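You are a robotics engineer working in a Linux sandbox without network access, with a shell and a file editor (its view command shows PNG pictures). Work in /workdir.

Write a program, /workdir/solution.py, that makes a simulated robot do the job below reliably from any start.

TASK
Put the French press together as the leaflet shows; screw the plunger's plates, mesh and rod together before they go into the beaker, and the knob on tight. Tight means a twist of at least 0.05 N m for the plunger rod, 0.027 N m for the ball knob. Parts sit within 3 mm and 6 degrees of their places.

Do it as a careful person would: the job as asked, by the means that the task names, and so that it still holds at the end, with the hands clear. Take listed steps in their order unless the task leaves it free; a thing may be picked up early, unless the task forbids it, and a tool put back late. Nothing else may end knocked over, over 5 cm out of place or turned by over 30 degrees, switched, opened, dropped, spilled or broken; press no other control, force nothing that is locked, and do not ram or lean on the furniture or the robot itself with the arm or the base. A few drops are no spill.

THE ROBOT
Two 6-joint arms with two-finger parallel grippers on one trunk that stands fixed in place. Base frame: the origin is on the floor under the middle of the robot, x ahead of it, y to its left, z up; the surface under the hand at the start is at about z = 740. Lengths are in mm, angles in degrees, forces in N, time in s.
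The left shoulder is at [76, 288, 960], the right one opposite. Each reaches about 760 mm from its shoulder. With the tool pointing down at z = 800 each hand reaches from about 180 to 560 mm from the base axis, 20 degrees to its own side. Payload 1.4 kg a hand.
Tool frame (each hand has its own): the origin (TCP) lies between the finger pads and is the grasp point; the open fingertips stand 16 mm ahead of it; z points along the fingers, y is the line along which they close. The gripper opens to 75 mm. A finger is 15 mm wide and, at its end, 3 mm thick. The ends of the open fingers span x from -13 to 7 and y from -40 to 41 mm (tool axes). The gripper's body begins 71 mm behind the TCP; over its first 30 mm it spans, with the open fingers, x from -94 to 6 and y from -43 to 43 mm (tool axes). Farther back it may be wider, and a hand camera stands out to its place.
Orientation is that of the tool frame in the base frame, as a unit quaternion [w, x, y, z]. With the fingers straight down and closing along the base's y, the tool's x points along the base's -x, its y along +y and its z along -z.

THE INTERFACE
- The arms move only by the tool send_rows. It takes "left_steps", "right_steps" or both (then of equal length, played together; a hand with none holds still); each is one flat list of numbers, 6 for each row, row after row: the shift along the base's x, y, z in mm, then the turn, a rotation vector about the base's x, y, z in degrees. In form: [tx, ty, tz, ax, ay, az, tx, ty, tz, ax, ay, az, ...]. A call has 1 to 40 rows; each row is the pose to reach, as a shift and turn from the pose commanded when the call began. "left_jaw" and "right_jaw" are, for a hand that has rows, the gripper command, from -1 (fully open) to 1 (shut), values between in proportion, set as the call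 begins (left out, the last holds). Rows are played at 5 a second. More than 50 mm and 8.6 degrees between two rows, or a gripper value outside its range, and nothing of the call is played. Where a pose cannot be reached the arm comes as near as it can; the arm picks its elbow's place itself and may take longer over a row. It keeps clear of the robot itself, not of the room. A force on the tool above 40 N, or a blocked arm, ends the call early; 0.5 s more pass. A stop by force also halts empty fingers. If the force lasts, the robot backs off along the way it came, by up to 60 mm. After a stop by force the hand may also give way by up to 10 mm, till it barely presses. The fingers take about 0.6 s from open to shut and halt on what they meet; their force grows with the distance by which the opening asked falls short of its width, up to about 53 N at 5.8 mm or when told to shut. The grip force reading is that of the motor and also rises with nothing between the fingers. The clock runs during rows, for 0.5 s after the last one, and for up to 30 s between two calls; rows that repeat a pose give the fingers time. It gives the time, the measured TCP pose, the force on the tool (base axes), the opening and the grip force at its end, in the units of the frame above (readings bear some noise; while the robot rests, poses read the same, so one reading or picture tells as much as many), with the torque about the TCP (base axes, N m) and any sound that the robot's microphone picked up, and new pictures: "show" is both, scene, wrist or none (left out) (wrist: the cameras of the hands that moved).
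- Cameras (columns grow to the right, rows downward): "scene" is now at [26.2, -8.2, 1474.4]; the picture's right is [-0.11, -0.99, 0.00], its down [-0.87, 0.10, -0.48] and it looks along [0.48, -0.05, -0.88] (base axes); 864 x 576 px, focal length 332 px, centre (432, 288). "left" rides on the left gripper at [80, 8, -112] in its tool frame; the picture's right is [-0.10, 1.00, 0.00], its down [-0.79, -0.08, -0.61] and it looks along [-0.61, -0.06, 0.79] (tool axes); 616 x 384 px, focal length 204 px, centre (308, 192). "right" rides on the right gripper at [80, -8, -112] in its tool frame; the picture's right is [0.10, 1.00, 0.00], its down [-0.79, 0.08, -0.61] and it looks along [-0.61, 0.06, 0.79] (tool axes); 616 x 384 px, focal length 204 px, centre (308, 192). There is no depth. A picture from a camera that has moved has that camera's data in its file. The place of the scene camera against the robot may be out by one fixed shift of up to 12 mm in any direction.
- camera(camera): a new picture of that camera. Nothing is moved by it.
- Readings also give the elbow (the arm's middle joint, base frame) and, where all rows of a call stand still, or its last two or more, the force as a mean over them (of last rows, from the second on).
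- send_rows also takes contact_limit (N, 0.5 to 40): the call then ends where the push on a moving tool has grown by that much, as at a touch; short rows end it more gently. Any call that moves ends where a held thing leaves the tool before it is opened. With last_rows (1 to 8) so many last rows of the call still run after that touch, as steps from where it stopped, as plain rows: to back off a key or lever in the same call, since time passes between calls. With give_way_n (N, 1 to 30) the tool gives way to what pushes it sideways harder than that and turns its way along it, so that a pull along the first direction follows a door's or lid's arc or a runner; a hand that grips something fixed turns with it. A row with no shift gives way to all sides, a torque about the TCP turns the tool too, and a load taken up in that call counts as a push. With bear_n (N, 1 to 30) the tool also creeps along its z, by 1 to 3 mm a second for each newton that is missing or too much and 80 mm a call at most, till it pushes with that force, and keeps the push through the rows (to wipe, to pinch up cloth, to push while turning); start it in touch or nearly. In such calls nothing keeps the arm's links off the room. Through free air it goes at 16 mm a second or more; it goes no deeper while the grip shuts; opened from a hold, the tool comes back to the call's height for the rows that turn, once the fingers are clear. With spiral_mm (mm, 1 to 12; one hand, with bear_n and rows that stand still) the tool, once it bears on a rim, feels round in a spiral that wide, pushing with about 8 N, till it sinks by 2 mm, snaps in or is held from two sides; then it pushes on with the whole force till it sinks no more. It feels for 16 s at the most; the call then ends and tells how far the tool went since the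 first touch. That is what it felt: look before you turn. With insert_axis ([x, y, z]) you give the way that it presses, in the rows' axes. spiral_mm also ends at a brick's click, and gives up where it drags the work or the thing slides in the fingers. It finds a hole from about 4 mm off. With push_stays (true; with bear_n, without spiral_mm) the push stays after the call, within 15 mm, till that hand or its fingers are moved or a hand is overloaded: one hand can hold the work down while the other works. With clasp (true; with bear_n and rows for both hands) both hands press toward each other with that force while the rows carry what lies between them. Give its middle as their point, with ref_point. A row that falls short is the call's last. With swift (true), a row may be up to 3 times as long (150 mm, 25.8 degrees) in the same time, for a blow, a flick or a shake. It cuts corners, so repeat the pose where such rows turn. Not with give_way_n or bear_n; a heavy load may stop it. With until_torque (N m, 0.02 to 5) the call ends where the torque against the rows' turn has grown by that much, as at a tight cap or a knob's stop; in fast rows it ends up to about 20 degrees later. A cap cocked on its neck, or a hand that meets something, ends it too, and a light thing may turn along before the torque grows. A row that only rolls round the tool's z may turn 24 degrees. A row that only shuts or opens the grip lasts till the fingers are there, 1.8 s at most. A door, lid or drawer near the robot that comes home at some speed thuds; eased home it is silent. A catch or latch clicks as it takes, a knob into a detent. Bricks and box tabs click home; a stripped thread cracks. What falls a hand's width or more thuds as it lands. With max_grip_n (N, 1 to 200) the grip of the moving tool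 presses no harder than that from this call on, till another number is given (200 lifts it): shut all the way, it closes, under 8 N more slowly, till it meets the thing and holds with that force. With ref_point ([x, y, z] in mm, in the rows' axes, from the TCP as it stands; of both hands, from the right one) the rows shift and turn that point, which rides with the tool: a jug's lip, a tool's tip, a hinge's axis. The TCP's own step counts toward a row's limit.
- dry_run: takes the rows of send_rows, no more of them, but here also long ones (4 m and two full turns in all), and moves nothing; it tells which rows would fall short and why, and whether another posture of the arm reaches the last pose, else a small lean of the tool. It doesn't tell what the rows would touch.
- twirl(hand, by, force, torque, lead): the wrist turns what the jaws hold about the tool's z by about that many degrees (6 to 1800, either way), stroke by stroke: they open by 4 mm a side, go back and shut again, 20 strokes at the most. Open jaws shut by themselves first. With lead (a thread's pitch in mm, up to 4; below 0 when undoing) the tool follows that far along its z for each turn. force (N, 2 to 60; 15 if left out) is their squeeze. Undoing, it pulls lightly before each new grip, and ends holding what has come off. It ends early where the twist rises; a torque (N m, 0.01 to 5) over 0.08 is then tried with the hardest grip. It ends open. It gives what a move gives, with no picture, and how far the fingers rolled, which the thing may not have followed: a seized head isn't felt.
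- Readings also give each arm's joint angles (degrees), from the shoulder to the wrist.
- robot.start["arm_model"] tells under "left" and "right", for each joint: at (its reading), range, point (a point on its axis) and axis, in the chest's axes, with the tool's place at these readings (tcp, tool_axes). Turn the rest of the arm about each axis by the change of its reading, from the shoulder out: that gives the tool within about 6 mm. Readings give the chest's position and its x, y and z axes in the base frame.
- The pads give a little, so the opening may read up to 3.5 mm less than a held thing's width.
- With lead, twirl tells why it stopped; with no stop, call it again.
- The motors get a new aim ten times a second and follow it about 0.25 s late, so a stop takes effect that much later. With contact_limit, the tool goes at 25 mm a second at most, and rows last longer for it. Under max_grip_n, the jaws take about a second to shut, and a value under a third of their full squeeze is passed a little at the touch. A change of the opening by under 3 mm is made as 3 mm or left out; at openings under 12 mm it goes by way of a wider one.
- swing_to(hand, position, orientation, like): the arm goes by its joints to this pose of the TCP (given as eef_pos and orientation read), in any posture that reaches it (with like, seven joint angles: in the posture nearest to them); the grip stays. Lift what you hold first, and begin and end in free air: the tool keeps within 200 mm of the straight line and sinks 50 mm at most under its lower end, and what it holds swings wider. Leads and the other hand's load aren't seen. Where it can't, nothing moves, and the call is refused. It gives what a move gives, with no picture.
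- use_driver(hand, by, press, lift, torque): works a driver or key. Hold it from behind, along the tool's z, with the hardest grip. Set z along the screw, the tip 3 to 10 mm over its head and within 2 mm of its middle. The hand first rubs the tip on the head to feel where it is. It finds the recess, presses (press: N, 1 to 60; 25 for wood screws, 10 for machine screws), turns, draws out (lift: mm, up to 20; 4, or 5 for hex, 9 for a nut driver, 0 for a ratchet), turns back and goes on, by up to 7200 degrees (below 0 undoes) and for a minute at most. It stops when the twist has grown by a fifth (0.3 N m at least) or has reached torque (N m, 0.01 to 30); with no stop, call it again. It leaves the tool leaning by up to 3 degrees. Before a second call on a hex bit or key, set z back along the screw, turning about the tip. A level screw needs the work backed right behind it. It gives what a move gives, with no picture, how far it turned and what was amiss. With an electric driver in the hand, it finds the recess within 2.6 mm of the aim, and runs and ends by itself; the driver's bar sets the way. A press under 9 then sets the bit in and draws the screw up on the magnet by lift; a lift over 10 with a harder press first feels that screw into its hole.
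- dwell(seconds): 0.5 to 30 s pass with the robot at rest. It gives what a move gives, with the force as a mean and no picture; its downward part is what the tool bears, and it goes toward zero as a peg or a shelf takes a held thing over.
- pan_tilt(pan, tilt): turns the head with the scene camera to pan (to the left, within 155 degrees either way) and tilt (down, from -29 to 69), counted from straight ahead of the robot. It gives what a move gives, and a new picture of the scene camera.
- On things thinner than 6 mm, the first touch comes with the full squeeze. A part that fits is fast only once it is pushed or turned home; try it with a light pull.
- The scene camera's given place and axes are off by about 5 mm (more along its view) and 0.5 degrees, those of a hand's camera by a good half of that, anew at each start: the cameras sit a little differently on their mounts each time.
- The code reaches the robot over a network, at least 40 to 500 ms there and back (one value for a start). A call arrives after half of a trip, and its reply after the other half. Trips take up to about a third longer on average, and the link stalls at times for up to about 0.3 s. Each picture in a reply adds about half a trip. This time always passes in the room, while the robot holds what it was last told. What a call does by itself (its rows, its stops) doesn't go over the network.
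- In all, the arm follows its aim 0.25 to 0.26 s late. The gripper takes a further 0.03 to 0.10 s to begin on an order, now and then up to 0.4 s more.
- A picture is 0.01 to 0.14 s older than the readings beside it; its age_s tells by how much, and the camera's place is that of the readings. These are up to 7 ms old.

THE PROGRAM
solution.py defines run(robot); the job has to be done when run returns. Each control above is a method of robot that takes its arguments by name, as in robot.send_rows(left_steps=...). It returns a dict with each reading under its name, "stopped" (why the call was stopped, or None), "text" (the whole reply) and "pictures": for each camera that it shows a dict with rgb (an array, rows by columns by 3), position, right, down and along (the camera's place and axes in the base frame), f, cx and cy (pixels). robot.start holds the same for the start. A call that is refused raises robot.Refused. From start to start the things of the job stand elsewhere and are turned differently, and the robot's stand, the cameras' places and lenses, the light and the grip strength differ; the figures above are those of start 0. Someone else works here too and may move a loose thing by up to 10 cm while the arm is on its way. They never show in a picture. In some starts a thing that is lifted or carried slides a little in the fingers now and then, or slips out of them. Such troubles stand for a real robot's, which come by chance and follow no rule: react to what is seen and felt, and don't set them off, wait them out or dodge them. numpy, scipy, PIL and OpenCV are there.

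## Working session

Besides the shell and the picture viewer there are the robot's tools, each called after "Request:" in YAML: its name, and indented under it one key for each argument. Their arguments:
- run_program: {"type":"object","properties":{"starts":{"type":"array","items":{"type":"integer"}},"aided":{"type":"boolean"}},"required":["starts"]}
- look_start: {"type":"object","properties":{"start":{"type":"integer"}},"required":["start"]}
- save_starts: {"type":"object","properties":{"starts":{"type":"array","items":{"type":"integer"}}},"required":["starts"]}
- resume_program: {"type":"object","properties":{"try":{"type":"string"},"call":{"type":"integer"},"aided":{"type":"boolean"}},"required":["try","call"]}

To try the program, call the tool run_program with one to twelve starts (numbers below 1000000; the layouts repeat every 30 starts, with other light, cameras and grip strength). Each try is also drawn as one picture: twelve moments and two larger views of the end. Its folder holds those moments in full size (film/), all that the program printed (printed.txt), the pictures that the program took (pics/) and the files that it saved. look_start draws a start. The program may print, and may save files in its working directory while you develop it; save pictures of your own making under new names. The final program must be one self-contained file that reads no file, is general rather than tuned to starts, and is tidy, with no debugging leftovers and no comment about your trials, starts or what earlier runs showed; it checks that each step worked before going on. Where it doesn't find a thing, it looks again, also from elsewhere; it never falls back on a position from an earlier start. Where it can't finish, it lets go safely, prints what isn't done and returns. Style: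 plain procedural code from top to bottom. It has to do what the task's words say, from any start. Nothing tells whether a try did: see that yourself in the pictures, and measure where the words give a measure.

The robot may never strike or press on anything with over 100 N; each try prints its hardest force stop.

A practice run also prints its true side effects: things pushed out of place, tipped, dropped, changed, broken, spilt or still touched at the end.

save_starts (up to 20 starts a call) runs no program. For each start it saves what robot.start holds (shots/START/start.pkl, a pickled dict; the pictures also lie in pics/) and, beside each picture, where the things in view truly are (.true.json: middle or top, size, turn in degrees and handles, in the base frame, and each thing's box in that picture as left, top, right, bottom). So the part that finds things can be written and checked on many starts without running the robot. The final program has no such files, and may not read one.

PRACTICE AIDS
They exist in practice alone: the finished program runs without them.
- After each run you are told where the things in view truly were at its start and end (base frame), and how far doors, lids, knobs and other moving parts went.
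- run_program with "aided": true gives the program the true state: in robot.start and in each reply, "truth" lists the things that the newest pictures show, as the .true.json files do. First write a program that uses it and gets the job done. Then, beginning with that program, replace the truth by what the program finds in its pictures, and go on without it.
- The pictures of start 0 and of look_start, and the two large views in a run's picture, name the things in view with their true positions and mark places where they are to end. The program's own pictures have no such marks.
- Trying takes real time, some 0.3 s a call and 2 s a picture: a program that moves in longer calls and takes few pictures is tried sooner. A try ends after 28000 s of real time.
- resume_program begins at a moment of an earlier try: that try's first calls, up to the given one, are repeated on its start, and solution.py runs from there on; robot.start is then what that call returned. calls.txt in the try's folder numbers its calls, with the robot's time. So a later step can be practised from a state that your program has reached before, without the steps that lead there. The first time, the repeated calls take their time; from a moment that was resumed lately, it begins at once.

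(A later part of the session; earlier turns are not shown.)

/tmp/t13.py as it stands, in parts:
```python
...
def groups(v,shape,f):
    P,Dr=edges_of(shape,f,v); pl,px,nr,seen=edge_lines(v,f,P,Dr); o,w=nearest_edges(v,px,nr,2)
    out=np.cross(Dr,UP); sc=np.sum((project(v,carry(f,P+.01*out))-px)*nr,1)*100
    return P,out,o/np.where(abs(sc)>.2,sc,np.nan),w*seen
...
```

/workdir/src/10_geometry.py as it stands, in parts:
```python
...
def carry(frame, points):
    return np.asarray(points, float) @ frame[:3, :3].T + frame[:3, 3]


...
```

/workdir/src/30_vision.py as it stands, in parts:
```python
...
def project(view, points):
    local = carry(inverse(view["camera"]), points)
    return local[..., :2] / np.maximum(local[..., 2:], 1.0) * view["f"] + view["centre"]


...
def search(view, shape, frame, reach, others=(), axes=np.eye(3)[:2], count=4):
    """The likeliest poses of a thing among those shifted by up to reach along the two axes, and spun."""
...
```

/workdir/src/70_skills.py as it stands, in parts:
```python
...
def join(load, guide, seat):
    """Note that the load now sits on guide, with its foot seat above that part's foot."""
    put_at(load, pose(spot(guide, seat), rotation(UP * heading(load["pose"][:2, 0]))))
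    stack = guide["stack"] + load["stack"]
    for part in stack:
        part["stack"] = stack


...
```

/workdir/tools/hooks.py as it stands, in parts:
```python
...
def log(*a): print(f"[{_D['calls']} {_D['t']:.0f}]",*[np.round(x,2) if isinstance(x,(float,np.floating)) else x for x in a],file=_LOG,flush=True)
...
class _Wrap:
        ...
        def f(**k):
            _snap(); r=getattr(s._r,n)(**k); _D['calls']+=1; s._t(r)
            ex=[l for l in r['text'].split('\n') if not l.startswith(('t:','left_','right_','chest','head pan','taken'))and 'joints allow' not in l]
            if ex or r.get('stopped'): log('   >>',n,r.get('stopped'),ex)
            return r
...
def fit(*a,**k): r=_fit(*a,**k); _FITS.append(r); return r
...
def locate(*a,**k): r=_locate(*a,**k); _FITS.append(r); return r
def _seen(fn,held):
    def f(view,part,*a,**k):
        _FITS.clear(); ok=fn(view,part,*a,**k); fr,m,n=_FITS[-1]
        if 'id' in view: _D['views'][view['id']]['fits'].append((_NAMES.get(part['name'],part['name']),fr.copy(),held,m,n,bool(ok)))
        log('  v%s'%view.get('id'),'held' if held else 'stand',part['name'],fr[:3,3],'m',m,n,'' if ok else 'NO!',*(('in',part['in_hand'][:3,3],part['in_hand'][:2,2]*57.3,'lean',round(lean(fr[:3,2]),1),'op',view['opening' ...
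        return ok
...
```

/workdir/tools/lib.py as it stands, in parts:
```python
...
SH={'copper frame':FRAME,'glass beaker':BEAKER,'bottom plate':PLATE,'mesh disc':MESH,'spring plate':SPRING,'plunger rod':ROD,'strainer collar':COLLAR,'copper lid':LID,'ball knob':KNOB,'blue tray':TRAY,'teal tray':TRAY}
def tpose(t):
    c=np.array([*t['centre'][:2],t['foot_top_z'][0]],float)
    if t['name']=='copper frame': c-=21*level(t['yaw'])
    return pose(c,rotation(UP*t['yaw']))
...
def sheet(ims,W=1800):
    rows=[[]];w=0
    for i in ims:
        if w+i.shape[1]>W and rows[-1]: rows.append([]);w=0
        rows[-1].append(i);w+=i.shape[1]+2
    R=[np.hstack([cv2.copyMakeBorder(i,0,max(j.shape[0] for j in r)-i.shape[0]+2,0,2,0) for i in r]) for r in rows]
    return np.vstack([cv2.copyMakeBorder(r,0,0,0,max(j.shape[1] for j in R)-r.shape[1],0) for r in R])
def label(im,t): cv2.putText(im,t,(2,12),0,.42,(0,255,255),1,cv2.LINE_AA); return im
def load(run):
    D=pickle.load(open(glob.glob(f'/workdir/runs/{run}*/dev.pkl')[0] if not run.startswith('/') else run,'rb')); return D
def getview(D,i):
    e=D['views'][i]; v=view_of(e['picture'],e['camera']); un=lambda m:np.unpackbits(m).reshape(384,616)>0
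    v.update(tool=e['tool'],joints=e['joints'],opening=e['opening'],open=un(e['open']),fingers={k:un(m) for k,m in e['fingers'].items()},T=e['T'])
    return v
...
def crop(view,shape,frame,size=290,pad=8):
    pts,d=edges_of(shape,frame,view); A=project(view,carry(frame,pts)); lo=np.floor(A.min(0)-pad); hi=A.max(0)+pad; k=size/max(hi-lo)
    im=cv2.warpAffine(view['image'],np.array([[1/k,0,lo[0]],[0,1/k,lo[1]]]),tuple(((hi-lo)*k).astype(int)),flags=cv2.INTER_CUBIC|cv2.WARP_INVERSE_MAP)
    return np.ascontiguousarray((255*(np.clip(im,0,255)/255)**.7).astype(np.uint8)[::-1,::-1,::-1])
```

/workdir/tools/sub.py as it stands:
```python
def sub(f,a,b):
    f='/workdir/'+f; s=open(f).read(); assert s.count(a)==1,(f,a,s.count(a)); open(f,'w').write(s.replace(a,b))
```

```bash
cd /workdir; cat > /tmp/p.py <<'E'
exec(open('tools/sub.py').read())
sub('tools/hooks.py',"fr,m,n=_FITS[-1]","fr,m,n=max([f for f in _FITS if f[0] is part['pose'] or np.allclose(f[0],part['pose'])] or _FITS,key=lambda f:f[1])")
E
python3 /tmp/p.py; cat > tools/crop.py <<'E'
# crop.py RUN size ids : raw crops round the fingers
exec(open('/workdir/tools/lib.py').read())
ims=[]; size=int(sys.argv[1])
for a in sys.argv[2:]:
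    if '_' in a: D=load(a); continue
    v=getview(D,int(a)); c=project(v,carry(v['tool'],[0,0,14])); h=int(os.environ.get('H',62))
    im=cv2.warpAffine(v['image'],np.array([[2*h/size,0,c[0]-h],[0,2*h/size,c[1]-h]]),(size,size),flags=cv2.INTER_CUBIC|cv2.WARP_INVERSE_MAP)
    ims.append(label(np.ascontiguousarray((255*(np.clip(im,0,255)/255)**.75).astype(np.uint8)[::-1,::-1,::-1]),a))
cv2.imwrite('/workdir/view/a.png',sheet(ims))
E
python3 tools/crop.py 350 026_start0 53 55 56 57 58 026_start18 47 48 49 50 51 53 55 58 60 62
```

```text
(no output)
```

View /workdir/view/a.png

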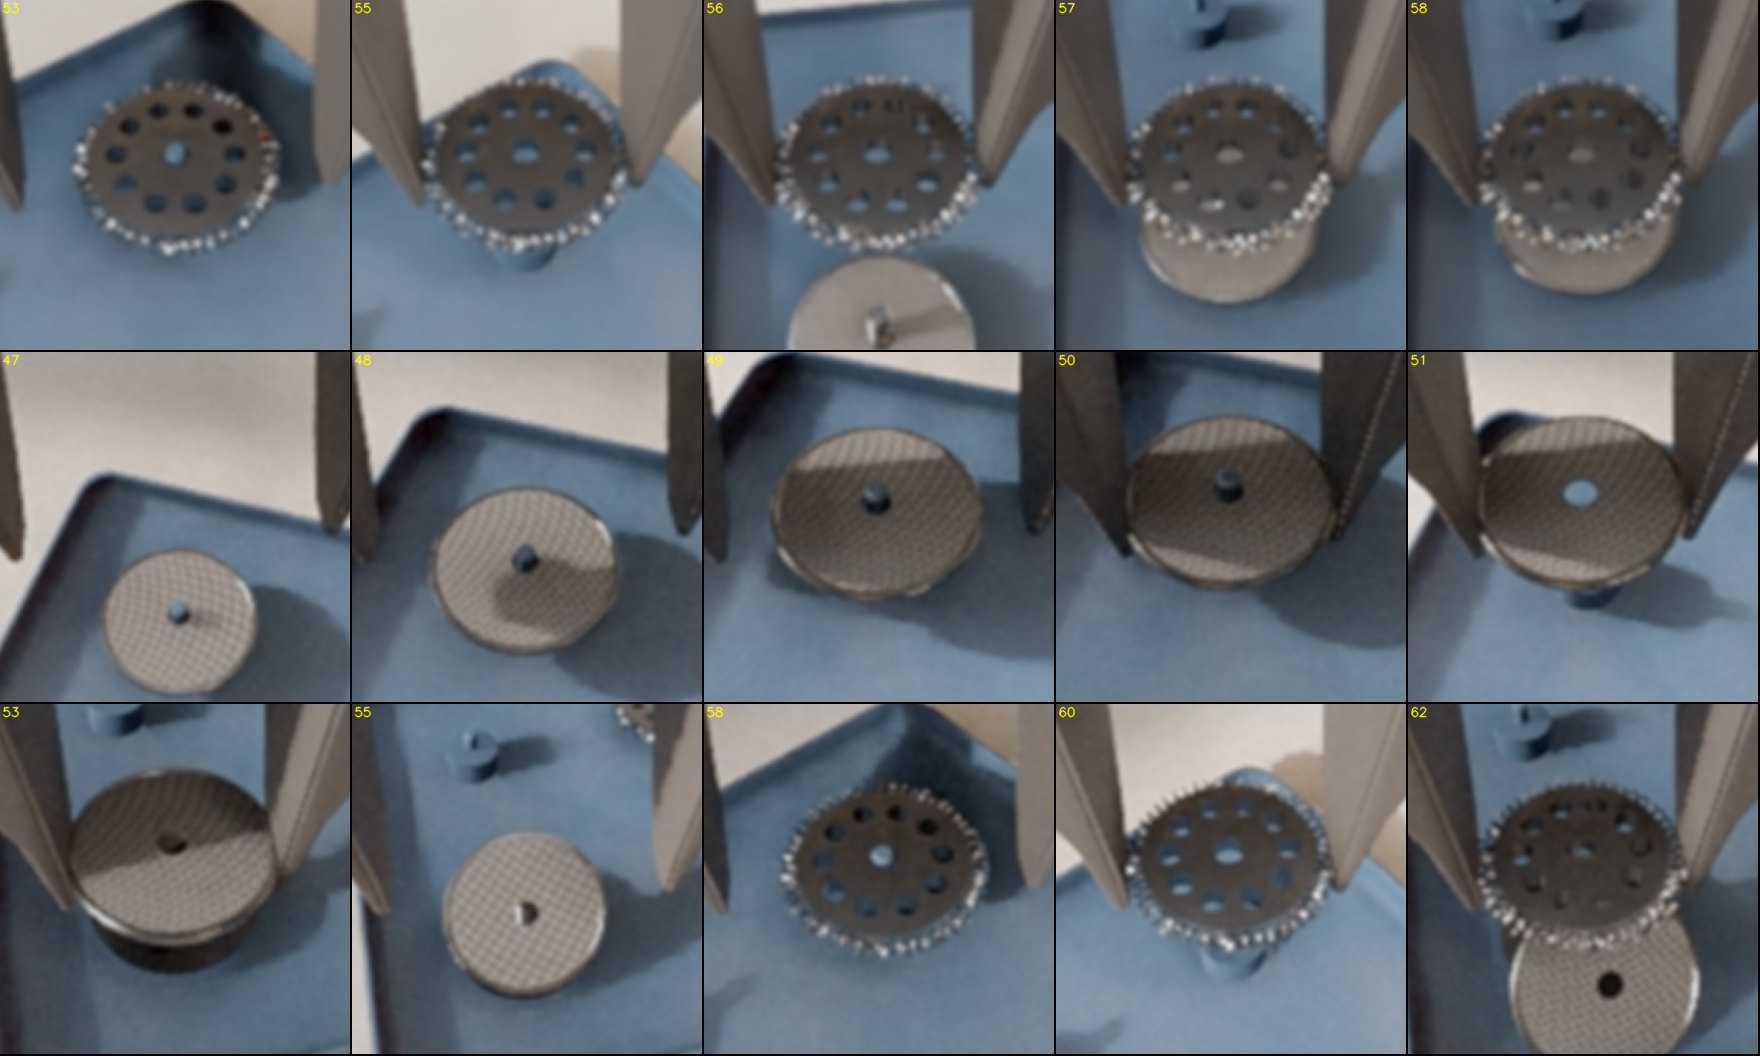

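```bash
cd /workdir; cat > /tmp/k.py <<'E'
exec(open('/workdir/tools/lib.py').read())
D=load('026_start18')
for i in range(47,60):
    e=D['views'][i]; v=getview(D,i); T=e['T']
    out=[]
    for n in ('mesh disc','bottom plate','spring plate'):
        t=tpose(T[n]); px=project(v,t[:3,3])
        if not(20<px[0]<600 and 20<px[1]<370): out.append(' '*28); continue
        f,m,c=locate(v,SH[n],t,6,[20,20,.01,.01,.01,5]); f2,m2,c=fit(v,SH[n],f,[20,20,20,.01,.01,5],windows=(2,1.5,1.5,1.5))
        out.append(f"{(f-t)[:2,3]} {m:.2f} z{(f2-t)[2,3]:+.1f}")
    print(i,e['tool'][:3,3],e['joints'],e['picture'].get('age_s'),*out)
E
python3 /tmp/k.py; grep cal runs/026*/log.txt | grep -v call
```

```text
47 [493.27 240.77 827.44] [ 5.08 52.76 63.17 64.26 89.35 27.93] 0.044 [0.76 1.14] 0.70 z-0.7 [-0.53  0.17] 0.98 z+2.4 [ 0.31 -0.45] 0.89 z+3.3
48 [496.18 240.42 787.72] [ 5.11 56.24 65.96 57.77 89.37 27.95] 0.032 [-0.48 -0.12] 0.67 z-0.4                              [ 0.78 -0.4 ] 0.84 z+3.0
49 [492.62 239.19 765.48] [ 5.29 57.6  68.77 53.7  89.37 28.1 ] 0.054 [-0.51  0.72] 0.61 z+0.2 [-0.8   0.11] 0.82 z+1.7 [ 0.41 -0.86] 0.83 z+3.0
50 [491.95 238.83 762.68] [ 5.36 58.06 68.6  53.73 89.41 28.17] 0.029 [2.37 1.36] 0.76 z-1.2 [-0.51  0.51] 0.67 z+1.9 [ 1.27 -1.16] 0.77 z+3.7
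51 [488.68 239.26 799.  ] [ 5.32 54.63 66.53 59.92 89.36 28.17] 0.033 [2.25 1.99] 0.62 z-1.0 [-0.69  0.45] 0.75 z+2.5 [ 0.76 -0.7 ] 0.89 z+3.6
52 [426.01 237.41 806.79] [ 9.57 41.52 88.82 50.9  89.32  0.75] 0.028 [1.94 0.49] 0.62 z+0.1 [-0.45  0.46] 0.80 z+1.4 [-6. -6.] 0.00 z+0.0
53 [396.47 242.26 790.81] [ 9.6  37.65 99.93 43.71 89.34  0.56] 0.037 [2.23 0.87] 0.59 z-2.5 [-2.99  4.93] 0.31 z+2.4 [-6. -6.] 0.00 z+0.0
54 [397.33 241.95 788.93] [  9.63  37.61 100.41  42.75  89.34   0.55] 0.041 [2.15 0.43] 0.78 z-1.6 [-0.41  0.13] 0.39 z-2.7 [-6. -6.] 0.00 z+0.0
55 [389.97 242.92 823.78] [ 9.65 32.78 99.46 49.1  89.28  0.46] 0.041 [ 5.26 -0.53] 0.52 z+1.3 [-0.75  0.29] 0.50 z+2.0 [ 1.41 -0.58] 0.95 z+0.4
56 [493.18 151.74 832.63] [ 20.21  60.64  47.06  72.75  89.48 -13.06] 0.039                                                           [1.12 1.77] 0.84 z+2.7
57 [496.09 151.33 791.14] [ 20.15  63.32  51.36  65.49  89.48 -13.04] 0.041                                                           [1.37 2.49] 0.76 z+2.6
58 [495.53 154.5  769.83] [ 19.85  64.52  54.    61.72  89.48 -13.48] 0.052                                                           [1.62 2.12] 0.59 z+3.4
59 [494.59 154.58 768.3 ] [ 19.86  64.85  53.76  61.98  89.39 -13.55] 0.034                                                           [2.58 1.52] 0.60 z+3.2
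runs/026_start0/log.txt:[8 21] cal left [0.3 0.2 0.7 4.  0.  0.1] [-0.9 -1.3  2.7] 5
runs/026_start0/log.txt:[14 70] cal right [-0.  -0.5  0.5 -1.2  0.2 -2.5] [ 0.9 -1.5  2.5] 5
runs/026_start11/log.txt:[8 22] cal left [ 0.   0.6 -1.2  3.1  0.6 -0.8] [-4.  -0.4  1.9] 5
runs/026_start11/log.txt:[14 72] cal right [-0.3  1.6 -2.5  7.  -0.2 -3.3] [-1.  -0.7  3.2] 5
runs/026_start12/log.txt:[8 22] cal left [ 0.5  0.7 -0.7  4.   1.3  1.4] [-5.9  1.9  4.1] 5
runs/026_start12/log.txt:[14 71] cal right [-0.3 -0.3 -0.  -3.2  0.2 -5.5] [ 2.1  2.1 -2.6] 5
runs/026_start18/log.txt:[8 21] cal left [-0.2 -0.6  0.5 -0.8  0.4 -0.8] [ 0.9 -2.4  3. ] 5
runs/026_start18/log.txt:[14 71] cal right [ 0.  -0.8  0.4  0.1  1.1 -0.1] [-1.7  1.   4.6] 5
runs/026_start22/log.txt:[8 20] cal left [-0.1  0.1  0.4  2.7  0.8  1.4] [ 1.5  2.1 -2.9] 5
runs/026_start22/log.txt:[14 69] cal right [-0.7 -0.4  0.3  1.  -3.5 -0.2] [-6.7  1.1  1.9] 5
runs/026_start5/log.txt:[8 23] cal left [-0.2 -0.2 -0.4 -3.5 -0.4  2.1] [-1.9 -0.5  2.6] 5
runs/026_start5/log.txt:[14 74] cal right [-0.1  0.2  0.   2.6 -0.4  1. ] [-2.2 -2.1 -0.9] 5
```

```bash
cd /workdir; W=160 tools/L 026_start11 | grep -v "^ \|\^\^" | tail -14; echo; W=160 tools/L 026_start12 | sed -n '/SET_ROD/,$p' | grep -v "^ \|\^\^\|torque grew" | grep -v "stand spring" | head -60;
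```

```text
[45 162] v34 stand frame [384.5 -7.7 739.7] m 0.48 301 y -133 | 384 -16 740 t0 y-148
[47 165] v35 held beaker [381.7 -10.8 843.] m 0.46 351 in [40.4 0.2 108.9] [-20.8 -0.1] lean 1.2 op 59.7 | 383 -17 835 t1 y-48
[47 165] v35 stand frame [384.4 -6.8 740.1] m 0.37 410 NO! y -133 | 384 -16 740 t0 y-148
[52 170] v36 held beaker [384.4 -7.3 841.4] m 0.45 351 in [40.2 0. 108.9] [-20.7 0.] lean 0.6 op 59.7 | 385 -14 834 t1 y-48
[52 170] v36 stand frame [384.4 -6.9 740.5] m 0.41 410 y -133 | 384 -16 740 t0 y-148
[58 178] lower -0.28 
[58 178] thread_on beaker frame 
[63 186] lower -0.06 
[70 195] lower 10.06 
[73 200] let_go beaker 
[73 200] Traceback (most recent call last):
<run_path>.Mishap: the beaker didn't go down into the frame

[73 200] real 269.54 cpu 66.52

[176 322] SET_ROD 
[184 341] stroke rod spring plate r-s 156 k-r -171 | 401 141 767 t0 y82 | 344 -342 744 t0 y-89
[189 360] stroke rod spring plate r-s -39 k-r 28 | 400 141 767 t0 y-117 | 344 -342 744 t0 y-89
[195 380] stroke rod spring plate r-s 129 k-r -133 | 400 139 766 t0 y44 | 344 -342 744 t0 y-89
[203 402] stroke rod spring plate r-s -64 k-r 66 | 398 138 766 t0 y-155 | 344 -342 744 t0 y-89
[208 422] stroke rod spring plate r-s 101 k-r -94 | 398 137 765 t0 y5 | 344 -342 744 t0 y-89
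[213 441] stroke rod spring plate r-s -94 k-r 105 | 397 136 765 t0 y166 | 344 -342 744 t0 y-89
[218 460] stroke rod spring plate r-s 75 k-r -56 | 395 136 764 t0 y-33 | 344 -342 744 t0 y-89
[223 480] stroke rod spring plate r-s -118 k-r 143 | 394 135 764 t0 y128 | 344 -342 744 t0 y-89
[230 501] stroke rod spring plate r-s 49 k-r -18 | 395 134 763 t0 y-71 | 344 -342 744 t0 y-89
[238 523] stroke rod spring plate r-s -145 k-r -178 | 395 132 763 t0 y89 | 344 -342 744 t0 y-89
[243 542] stroke rod spring plate r-s 21 k-r 21 | 393 131 762 t0 y-110 | 344 -342 744 t0 y-89
[247 560] stroke rod spring plate r-s -7 k-r -140 | 394 128 762 t0 y51 | 344 -342 744 t0 y-89
[255 583] stroke rod spring plate r-s -8 k-r 59 | 394 122 762 t0 y-148 | 344 -342 744 t0 y-89
[266 610] tighten rod spring plate True r-s -20 k-r 73 | 392 121 762 t0 y-162 | 344 -342 744 t0 y-89
[274 624] tighten rod spring plate True r-s -25 k-r 79 | 391 118 762 t0 y-168 | 344 -342 744 t0 y-89
[277 634] SCREW_ROD r-s -25 k-r 79 | 391 118 762 t0 y-168 | 344 -342 744 t0 y-89
[277 634] best_stance pitch 12 twist 0
[278 636] v89 stand rod [383.7 110.9 763.8] m 0.57 217 y 145 | 391 118 762 t0 y-168
[279 638] v90 stand rod [383.3 111.3 764.] m 0.64 233 y -179 | 391 118 762 t0 y-168
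[284 643] v91 stand rod [383.7 111.9 764.3] m 0.65 258 y -144 | 391 118 762 t0 y-168
[285 645] v92 held rod [384. 111.8 763.6] m 0.6 184 in [25.7 0.3 110.] [-14.6 0.4] lean 0.3 op 4.8 | 390 117 762 t0 y-168
[285 645] take rod 
[287 648] v93 held rod [378.5 115.2 800.3] m 0.67 184 in [25.7 0. 109.8] [-14.6 0.5] lean 1.5 op 4.8 | 385 119 797 t1 y-168
[287 648] best_stance pitch 15 twist 0
[288 652] v94 held rod [320.9 -55.9 906.7] m 0.67 184 in [25.8 -0. 109.5] [-14.7 0.6] lean 4.5 op 4.8 | 323 -46 903 t5 y169
[288 652] v94 stand frame [288.7 -36.9 739.5] m 0.58 186 y -38 | 296 -31 740 t0 y-36
[290 654] v95 held rod [294.7 -36.3 895.5] m 0.66 184 in [25.9 -0. 109.] [-14.8 0.6] lean 2.3 op 4.8 | 298 -30 892 t3 y168
[290 654] v95 stand frame [289. -37.2 739.6] m 0.63 275 y -38 | 296 -31 740 t0 y-36
[296 660] v96 held rod [289.4 -36.4 895.9] m 0.7 183 in [26. -0. 108.4] [-14.9 0.6] lean 0.8 op 4.8 | 295 -33 892 t1 y168
[296 660] v96 stand frame [288.8 -36.9 739.8] m 0.62 261 y -38 | 296 -31 740 t0 y-36
[303 668] lower 0.02 
[303 668] thread_on rod frame 
[317 686] lower 0.69 
[321 690] lower 11.21 
[324 695] let_go rod 
[324 695] Traceback (most recent call last):
<run_path>.Mishap: the plunger didn't go down to the beaker's bottom

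[324 695] real 717.42 cpu 95.75
```

```bash
cd /workdir; W=160 tools/L 026_start22 | grep "tighten\|SCREW\|stroke" | grep -v "^ " | tail -5;  W=160 tools/L 026_start22 | sed -n '/SINK_PL/,$p' | grep -v "^ \|\^\^" | head -24; echo; W=160 tools/L 026_start5 | grep -v "^ \|\^\^" | tail -32
```

```text
[265 648] stroke rod spring plate r-s -10 k-r -41 | 339 212 762 t0 y-42 | 319 -317 744 t0 y-83
[271 668] stroke rod spring plate r-s -10 k-r 157 | 340 216 762 t0 y120 | 319 -317 744 t0 y-83
[280 692] tighten rod spring plate True r-s -11 k-r 165 | 336 215 762 t0 y112 | 319 -317 744 t0 y-83
[288 705] tighten rod spring plate True r-s -11 k-r 166 | 334 213 762 t0 y111 | 319 -317 744 t0 y-83
[291 715] SCREW_ROD r-s -11 k-r 166 | 334 213 762 t0 y111 | 319 -317 744 t0 y-83
[351 795] SINK_PLUNGER 
[352 800] best_stance pitch 0 twist 0
[353 803] v104 stand collar [413.7 -305.5 744.4] m 0.59 203 y 0 | 414 -305 744 t0 y-83
[354 805] v105 stand collar [413.8 -305.5 744.3] m 0.49 255 y 0 | 414 -305 744 t0 y-83
[357 808] v106 stand collar [414.1 -305.1 744.2] m 0.4 289 NO! y 0 | 414 -305 744 t0 y-83
[360 816] find collar True [107,108] [412.7 -304.6 744.4] | 414 -305 744 t0 y-83
[360 816] best_stance pitch 0 twist 0
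[361 821] v109 stand collar [413.3 -305.3 744.3] m 0.58 203 y 0 | 414 -305 744 t0 y-83
[362 823] v110 stand collar [414. -306.8 744.3] m 0.54 253 y 0 | 414 -305 744 t0 y-83
[367 828] v111 stand collar [413.9 -305.9 744.5] m 0.37 289 NO! y 0 | 414 -305 744 t0 y-83
[370 836] find collar True [112,113] [413.6 -307.1 744.3] | 414 -305 744 t0 y-83
[370 836] best_stance pitch 0 twist 0
[371 841] v114 stand collar [413.6 -305.2 744.3] m 0.58 202 y 0 | 414 -305 744 t0 y-83
[372 843] v115 stand collar [414.1 -305.1 743.9] m 0.5 253 y 0 | 414 -305 744 t0 y-83
[374 845] v116 stand collar [414.3 -304.8 744.1] m 0.43 289 y 0 | 414 -305 744 t0 y-83
[375 848] v117 held collar [415.9 -302.7 742.1] m 0.2 272 NO! in [-1.9 0.8 31.6] [-0.7 0.] lean 0.3 op 58.5 | 414 -305 744 t0 y-83
[379 857] find collar True [118,119] [413.9 -304. 742.2] | 414 -305 744 t0 y-83
[379 857] best_stance pitch 0 twist 0
[380 863] v120 stand collar [414.3 -304. 743.2] m 0.56 205 y 0 | 414 -305 744 t0 y-83
[381 865] v121 stand collar [414.2 -304.4 743.9] m 0.51 257 y 0 | 414 -305 744 t0 y-83
[383 867] v122 stand collar [414. -304.3 744.2] m 0.4 289 NO! y 0 | 414 -305 744 t0 y-83
[386 875] find collar True [123,124] [413.7 -306.3 743.9] | 414 -305 744 t0 y-83
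[386 875] Traceback (most recent call last):
<run_path>.Mishap: the collar can't be gripped

[131 297] v57 held spring plate [408.6 244.7 779.6] m 0.87 92 in [-1.6 -0.1 13.7] [-3.4 0.2] lean 0.1 op 50.5 | 404 239 779 t1 y-66
[131 297] v57 stand mesh [408.2 244.8 755.3] m 0.9 43 y -31 | 404 239 754 t0 y-120
[138 307] lower 0.58 
[138 307] thread_on spring plate mesh 
[141 312] let_go spring plate 
[141 312] v58 stand spring plate [407.1 244.7 757.2] m 0.96 86 y 114 | 404 240 756 t0 y-66
[141 312] STACK_DISC spring plate mesh 
[141 312] best_stance pitch 0 twist 0
[142 315] v59 stand rod [408.2 153.5 744.] m 0.48 129 y 0 | 405 150 744 t0 y-90
[143 317] v60 stand rod [410. 152.4 744.] m 0.5 146 y 0 | 405 150 744 t0 y-90
[145 319] v61 stand rod [414.3 149.1 744.] m 0.45 171 y 0 | 405 150 744 t0 y-90
[146 322] v62 held rod [411.1 151.2 743.2] m 0.44 104 in [-7.1 -0.8 123.8] [-0.4 0.] lean 0.2 op 4.6 | 405 149 744 t0 y-90
[146 322] take rod 
[148 326] v63 held rod [411.1 151.8 762.8] m 0.39 105 in [-6.8 -0.7 136.2] [-0.6 -0.] lean 1.3 op 4.6 | 404 150 779 t1 y-90
[148 326] best_stance pitch 1 twist 0
[149 328] v64 held rod [436.6 238.6 782.5] m 0.49 107 in [-6.8 -0.4 144.] [-0.6 -0.1] lean 0.2 op 4.6 | 426 236 811 t0 y-77
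[149 328] v64 stand spring plate [407.8 243.9 757.1] m 0.98 84 y 114 | 404 240 756 t0 y-66
[151 331] v65 held rod [407.1 243.9 783.1] m 0.61 106 in [-7.1 -1.1 143.8] [-0.4 0.2] lean 0.2 op 4.6 | 397 241 804 t0 y-77
[151 331] v65 stand spring plate [406.9 244.5 757.1] m 0.96 70 y 114 | 404 240 756 t0 y-66
[156 337] v66 held rod [406.3 244.6 779.4] m 0.59 106 in [-6.9 -1.2 143.9] [-0.5 0.2] lean 0.2 op 4.6 | 396 241 800 t0 y-77
[156 337] v66 stand spring plate [407.3 245.1 757.] m 0.96 69 y 115 | 404 240 756 t0 y-66
[160 342] v67 held rod [406.4 245. 777.8] m 0.6 106 in [-6.8 -1. 144.1] [-0.5 0.1] lean 0.1 op 4.6 | 396 241 799 t0 y-77
[160 342] v67 stand spring plate [407.1 245.2 757.] m 0.97 68 y 116 | 404 240 756 t0 y-66
[166 350] lower -0.67 
[166 350] thread_on rod spring plate 
[169 354] let_go rod 
[169 354] SET_ROD 
[170 359] v69 stand spring plate [409.1 247.4 757.] m 0.99 65 y 115 | 404 240 756 t0 y-66
[175 366] Traceback (most recent call last):
<run_path>.Mishap: the fingers missed the rod

[175 366] real 423.82 cpu 77.17
```

```bash
cd /workdir; W=160 tools/L 026_start11 | grep "beaker" | grep -v "^ " | head -12; grep -h "torque grew" runs/026_start{22,12}/log.txt | cut -c1-60; H=70 python3 tools/crop.py 350 026_start5 59 60 61 62 63 65 026_start22 104 106 117  98 026_start11 30 31 32 33 35
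```

```text
[14 72] find beaker True [11,13,15,17] [597.4 -301.6 743.4] | 598 -303 744 t0 y-90
[36 146] v29 stand beaker [598.7 -299.4 742.9] m 0.54 292 y 0 | 598 -303 744 t0 y-90
[37 147] v30 stand beaker [598.3 -299.6 742.7] m 0.57 330 y 0 | 598 -303 744 t0 y-90
[41 152] v31 stand beaker [598.4 -300.1 742.5] m 0.57 373 y 0 | 598 -303 744 t0 y-90
[42 154] v32 held beaker [597.4 -299.7 745.] m 0.47 348 in [40.3 -0.3 109.6] [-20.7 0.2] lean 0.1 op 59.7 | 598 -303 744 t0 y-90
[42 154] take beaker 
[44 158] v33 held beaker [594.6 -299. 781.3] m 0.46 351 in [40.5 -0.1 109.] [-20.8 0.1] lean 0.6 op 59.7 | 596 -303 779 t0 y-90
[45 162] v34 held beaker [402.8 -0.4 860.5] m 0.44 351 in [40.7 0.1 108.9] [-21. -0.] lean 0.7 op 59.7 | 404 -6 854 t1 y-49
[47 165] v35 held beaker [381.7 -10.8 843.] m 0.46 351 in [40.4 0.2 108.9] [-20.8 -0.1] lean 1.2 op 59.7 | 383 -17 835 t1 y-48
[52 170] v36 held beaker [384.4 -7.3 841.4] m 0.45 351 in [40.2 0. 108.9] [-20.7 0.] lean 0.6 op 59.7 | 385 -14 834 t1 y-48
[58 178] thread_on beaker frame 
[73 200] let_go beaker 
[279 691]    >> send_rows stopped in row 7 (left hand): the 
[287 703]    >> send_rows stopped in row 4 (left hand): the 
[265 609]    >> send_rows stopped in row 9 (left hand): the 
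[273 622]    >> send_rows stopped in row 7 (left hand): the 
```

View /workdir/view/a.png

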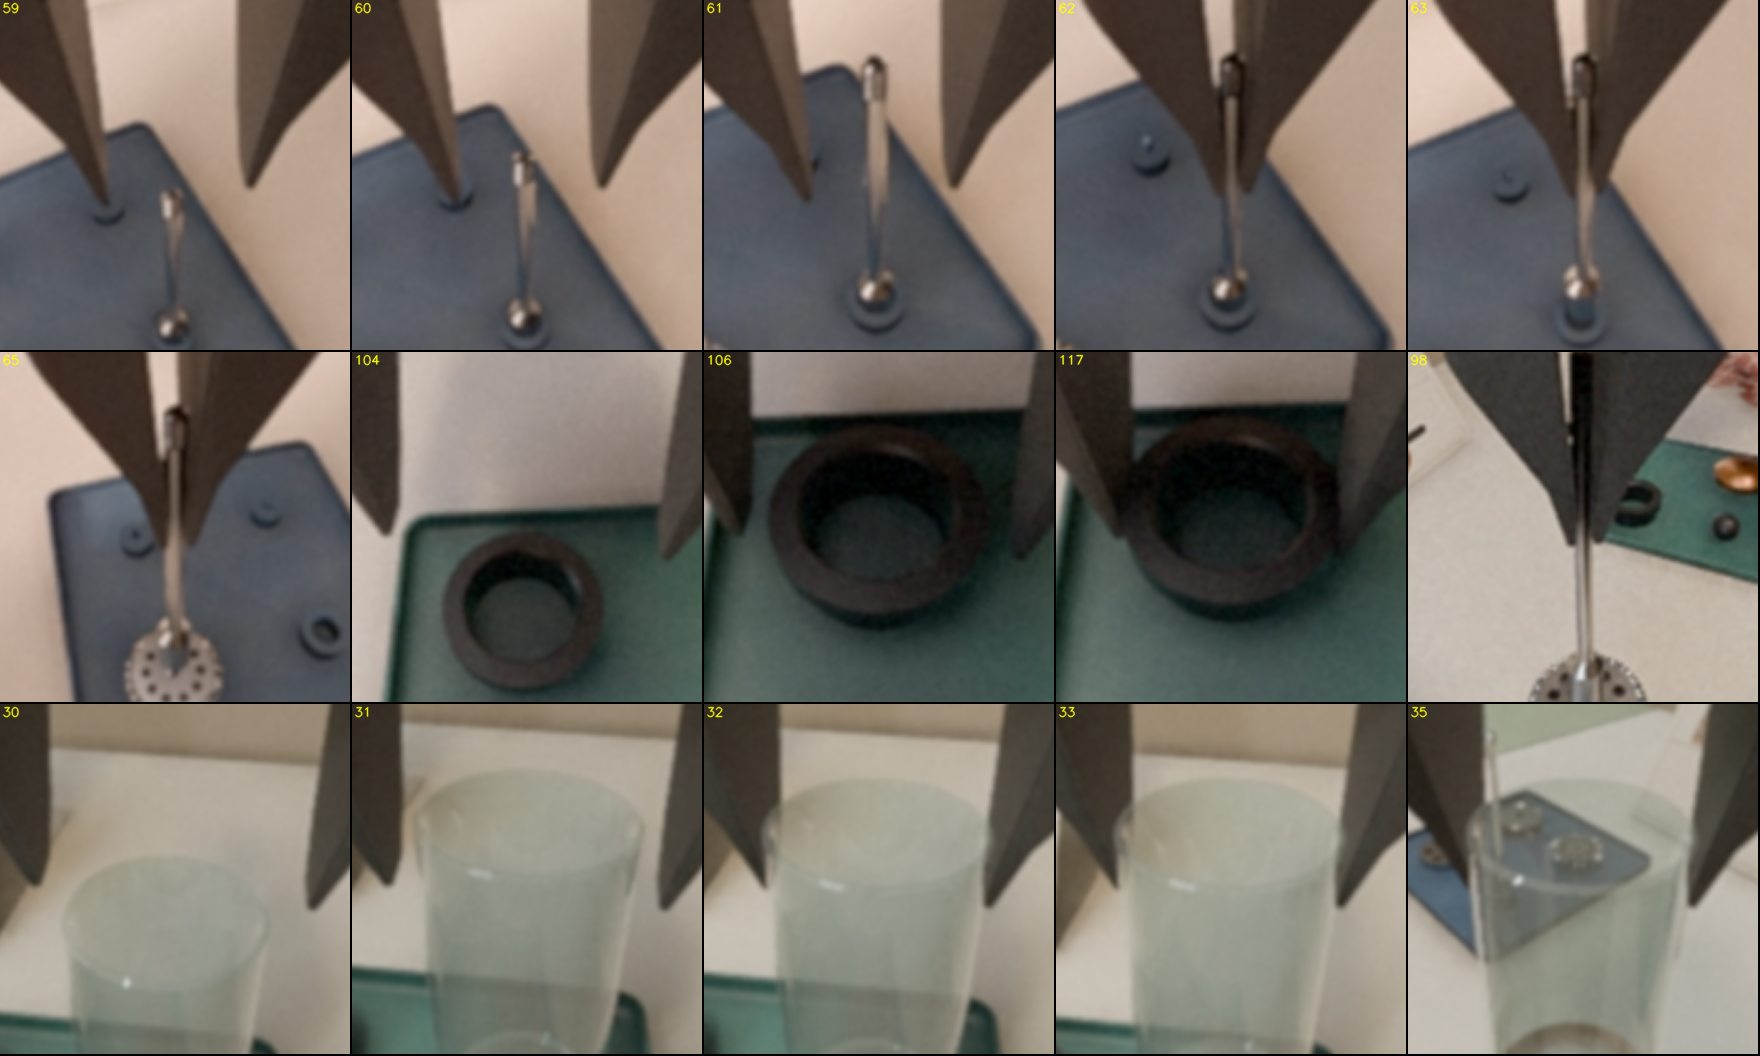

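```bash
cd /workdir; cat > tools/zerr.py <<'E'
import re,sys,glob
for r in sorted(sum((glob.glob(f'/workdir/runs/{a}*') for a in sys.argv[1:]),[])):
    L=open(r+'/log.txt').read().split('\n'); out=[]; held=None; guide=None; first=None
    for l in L:
        m=re.search(r'(held|stand) ([a-z ]+) \[([^\]]*)\] m (\S+).*\| (-?\d+) (-?\d+) (-?\d+)',l)
        if m and 'NO!' not in l:
            e=[float(a)-float(b) for a,b in zip(m[3].split(),m.groups()[4:])]
            if m[1]=='held': held=(m[2],e)
            else: guide=(m[2],e)
        if '] lower' in l and held and guide and held[0]!=first:
            first=held[0]; d=[a-b for a,b in zip(held[1],guide[1])]
            out.append(f"{held[0][:6]} {d[0]:+.1f} {d[1]:+.1f} z{held[1][2]:+.1f}/{guide[1][2]:+.1f}")
    print(r.split('/')[-1],' | '.join(o for o in out if not o.startswith('frame')))
E
python3 tools/zerr.py 018 019 022 023 026
```

```text
018_start25 beaker +2.7 -0.2 z+0.0/-0.3 | mesh +0.2 -0.1 z-2.9/-1.2 | spring -2.6 +0.1 z+3.6/-0.5
019_start25 rod +0.9 +0.1 z-2.3/-0.3
022_start25 rod -0.2 +1.2 z-1.7/-1.8 | collar +1.1 +0.2 z+0.0/-0.8 | lid -0.1 -1.3 z+1.8/-0.2 | knob -1.5 -3.2 z+6.1/-0.2
023_start25 knob +0.7 +0.9 z+0.5/+0.4
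026_start0 beaker +1.6 +0.4 z-0.1/-1.6 | mesh +3.1 -0.2 z-3.1/+0.2
026_start11 beaker -1.0 -2.4 z+7.4/+0.5
026_start12 beaker +2.0 +0.3 z-1.3/-0.7 | mesh -0.3 +0.5 z+2.0/+0.9 | spring +1.1 -0.9 z-1.0/+1.3 | rod +0.2 +0.4 z+2.0/+1.8
026_start18 beaker -0.1 -0.7 z+2.4/+0.1 | mesh +4.6 -1.0 z-2.5/+0.9
026_start22 beaker +0.1 +0.4 z+1.3/+0.0 | mesh -1.4 +0.4 z+3.4/+0.1 | spring -0.5 +0.4 z+1.3/+0.8 | rod +0.4 -0.6 z-0.8/+0.9
026_start5 beaker +1.1 +0.6 z-1.1/-0.4 | mesh +1.1 +0.1 z-17.8/-0.1 | spring +0.4 -0.1 z+0.6/+1.3 | rod +7.3 -1.2 z-21.2/+1.0
```

```bash
cd /workdir && ls && wc -l src/*.py
```

```text
exp
pics
runs
shots
solution.py
src
start0
tools
view
   79 src/10_geometry.py
  120 src/20_shapes.py
  148 src/30_vision.py
  103 src/40_arm.py
  164 src/50_motion.py
   96 src/60_survey.py
  121 src/65_finding.py
  196 src/70_skills.py
  205 src/80_job.py
   18 src/90_run.py
 1250 total
```

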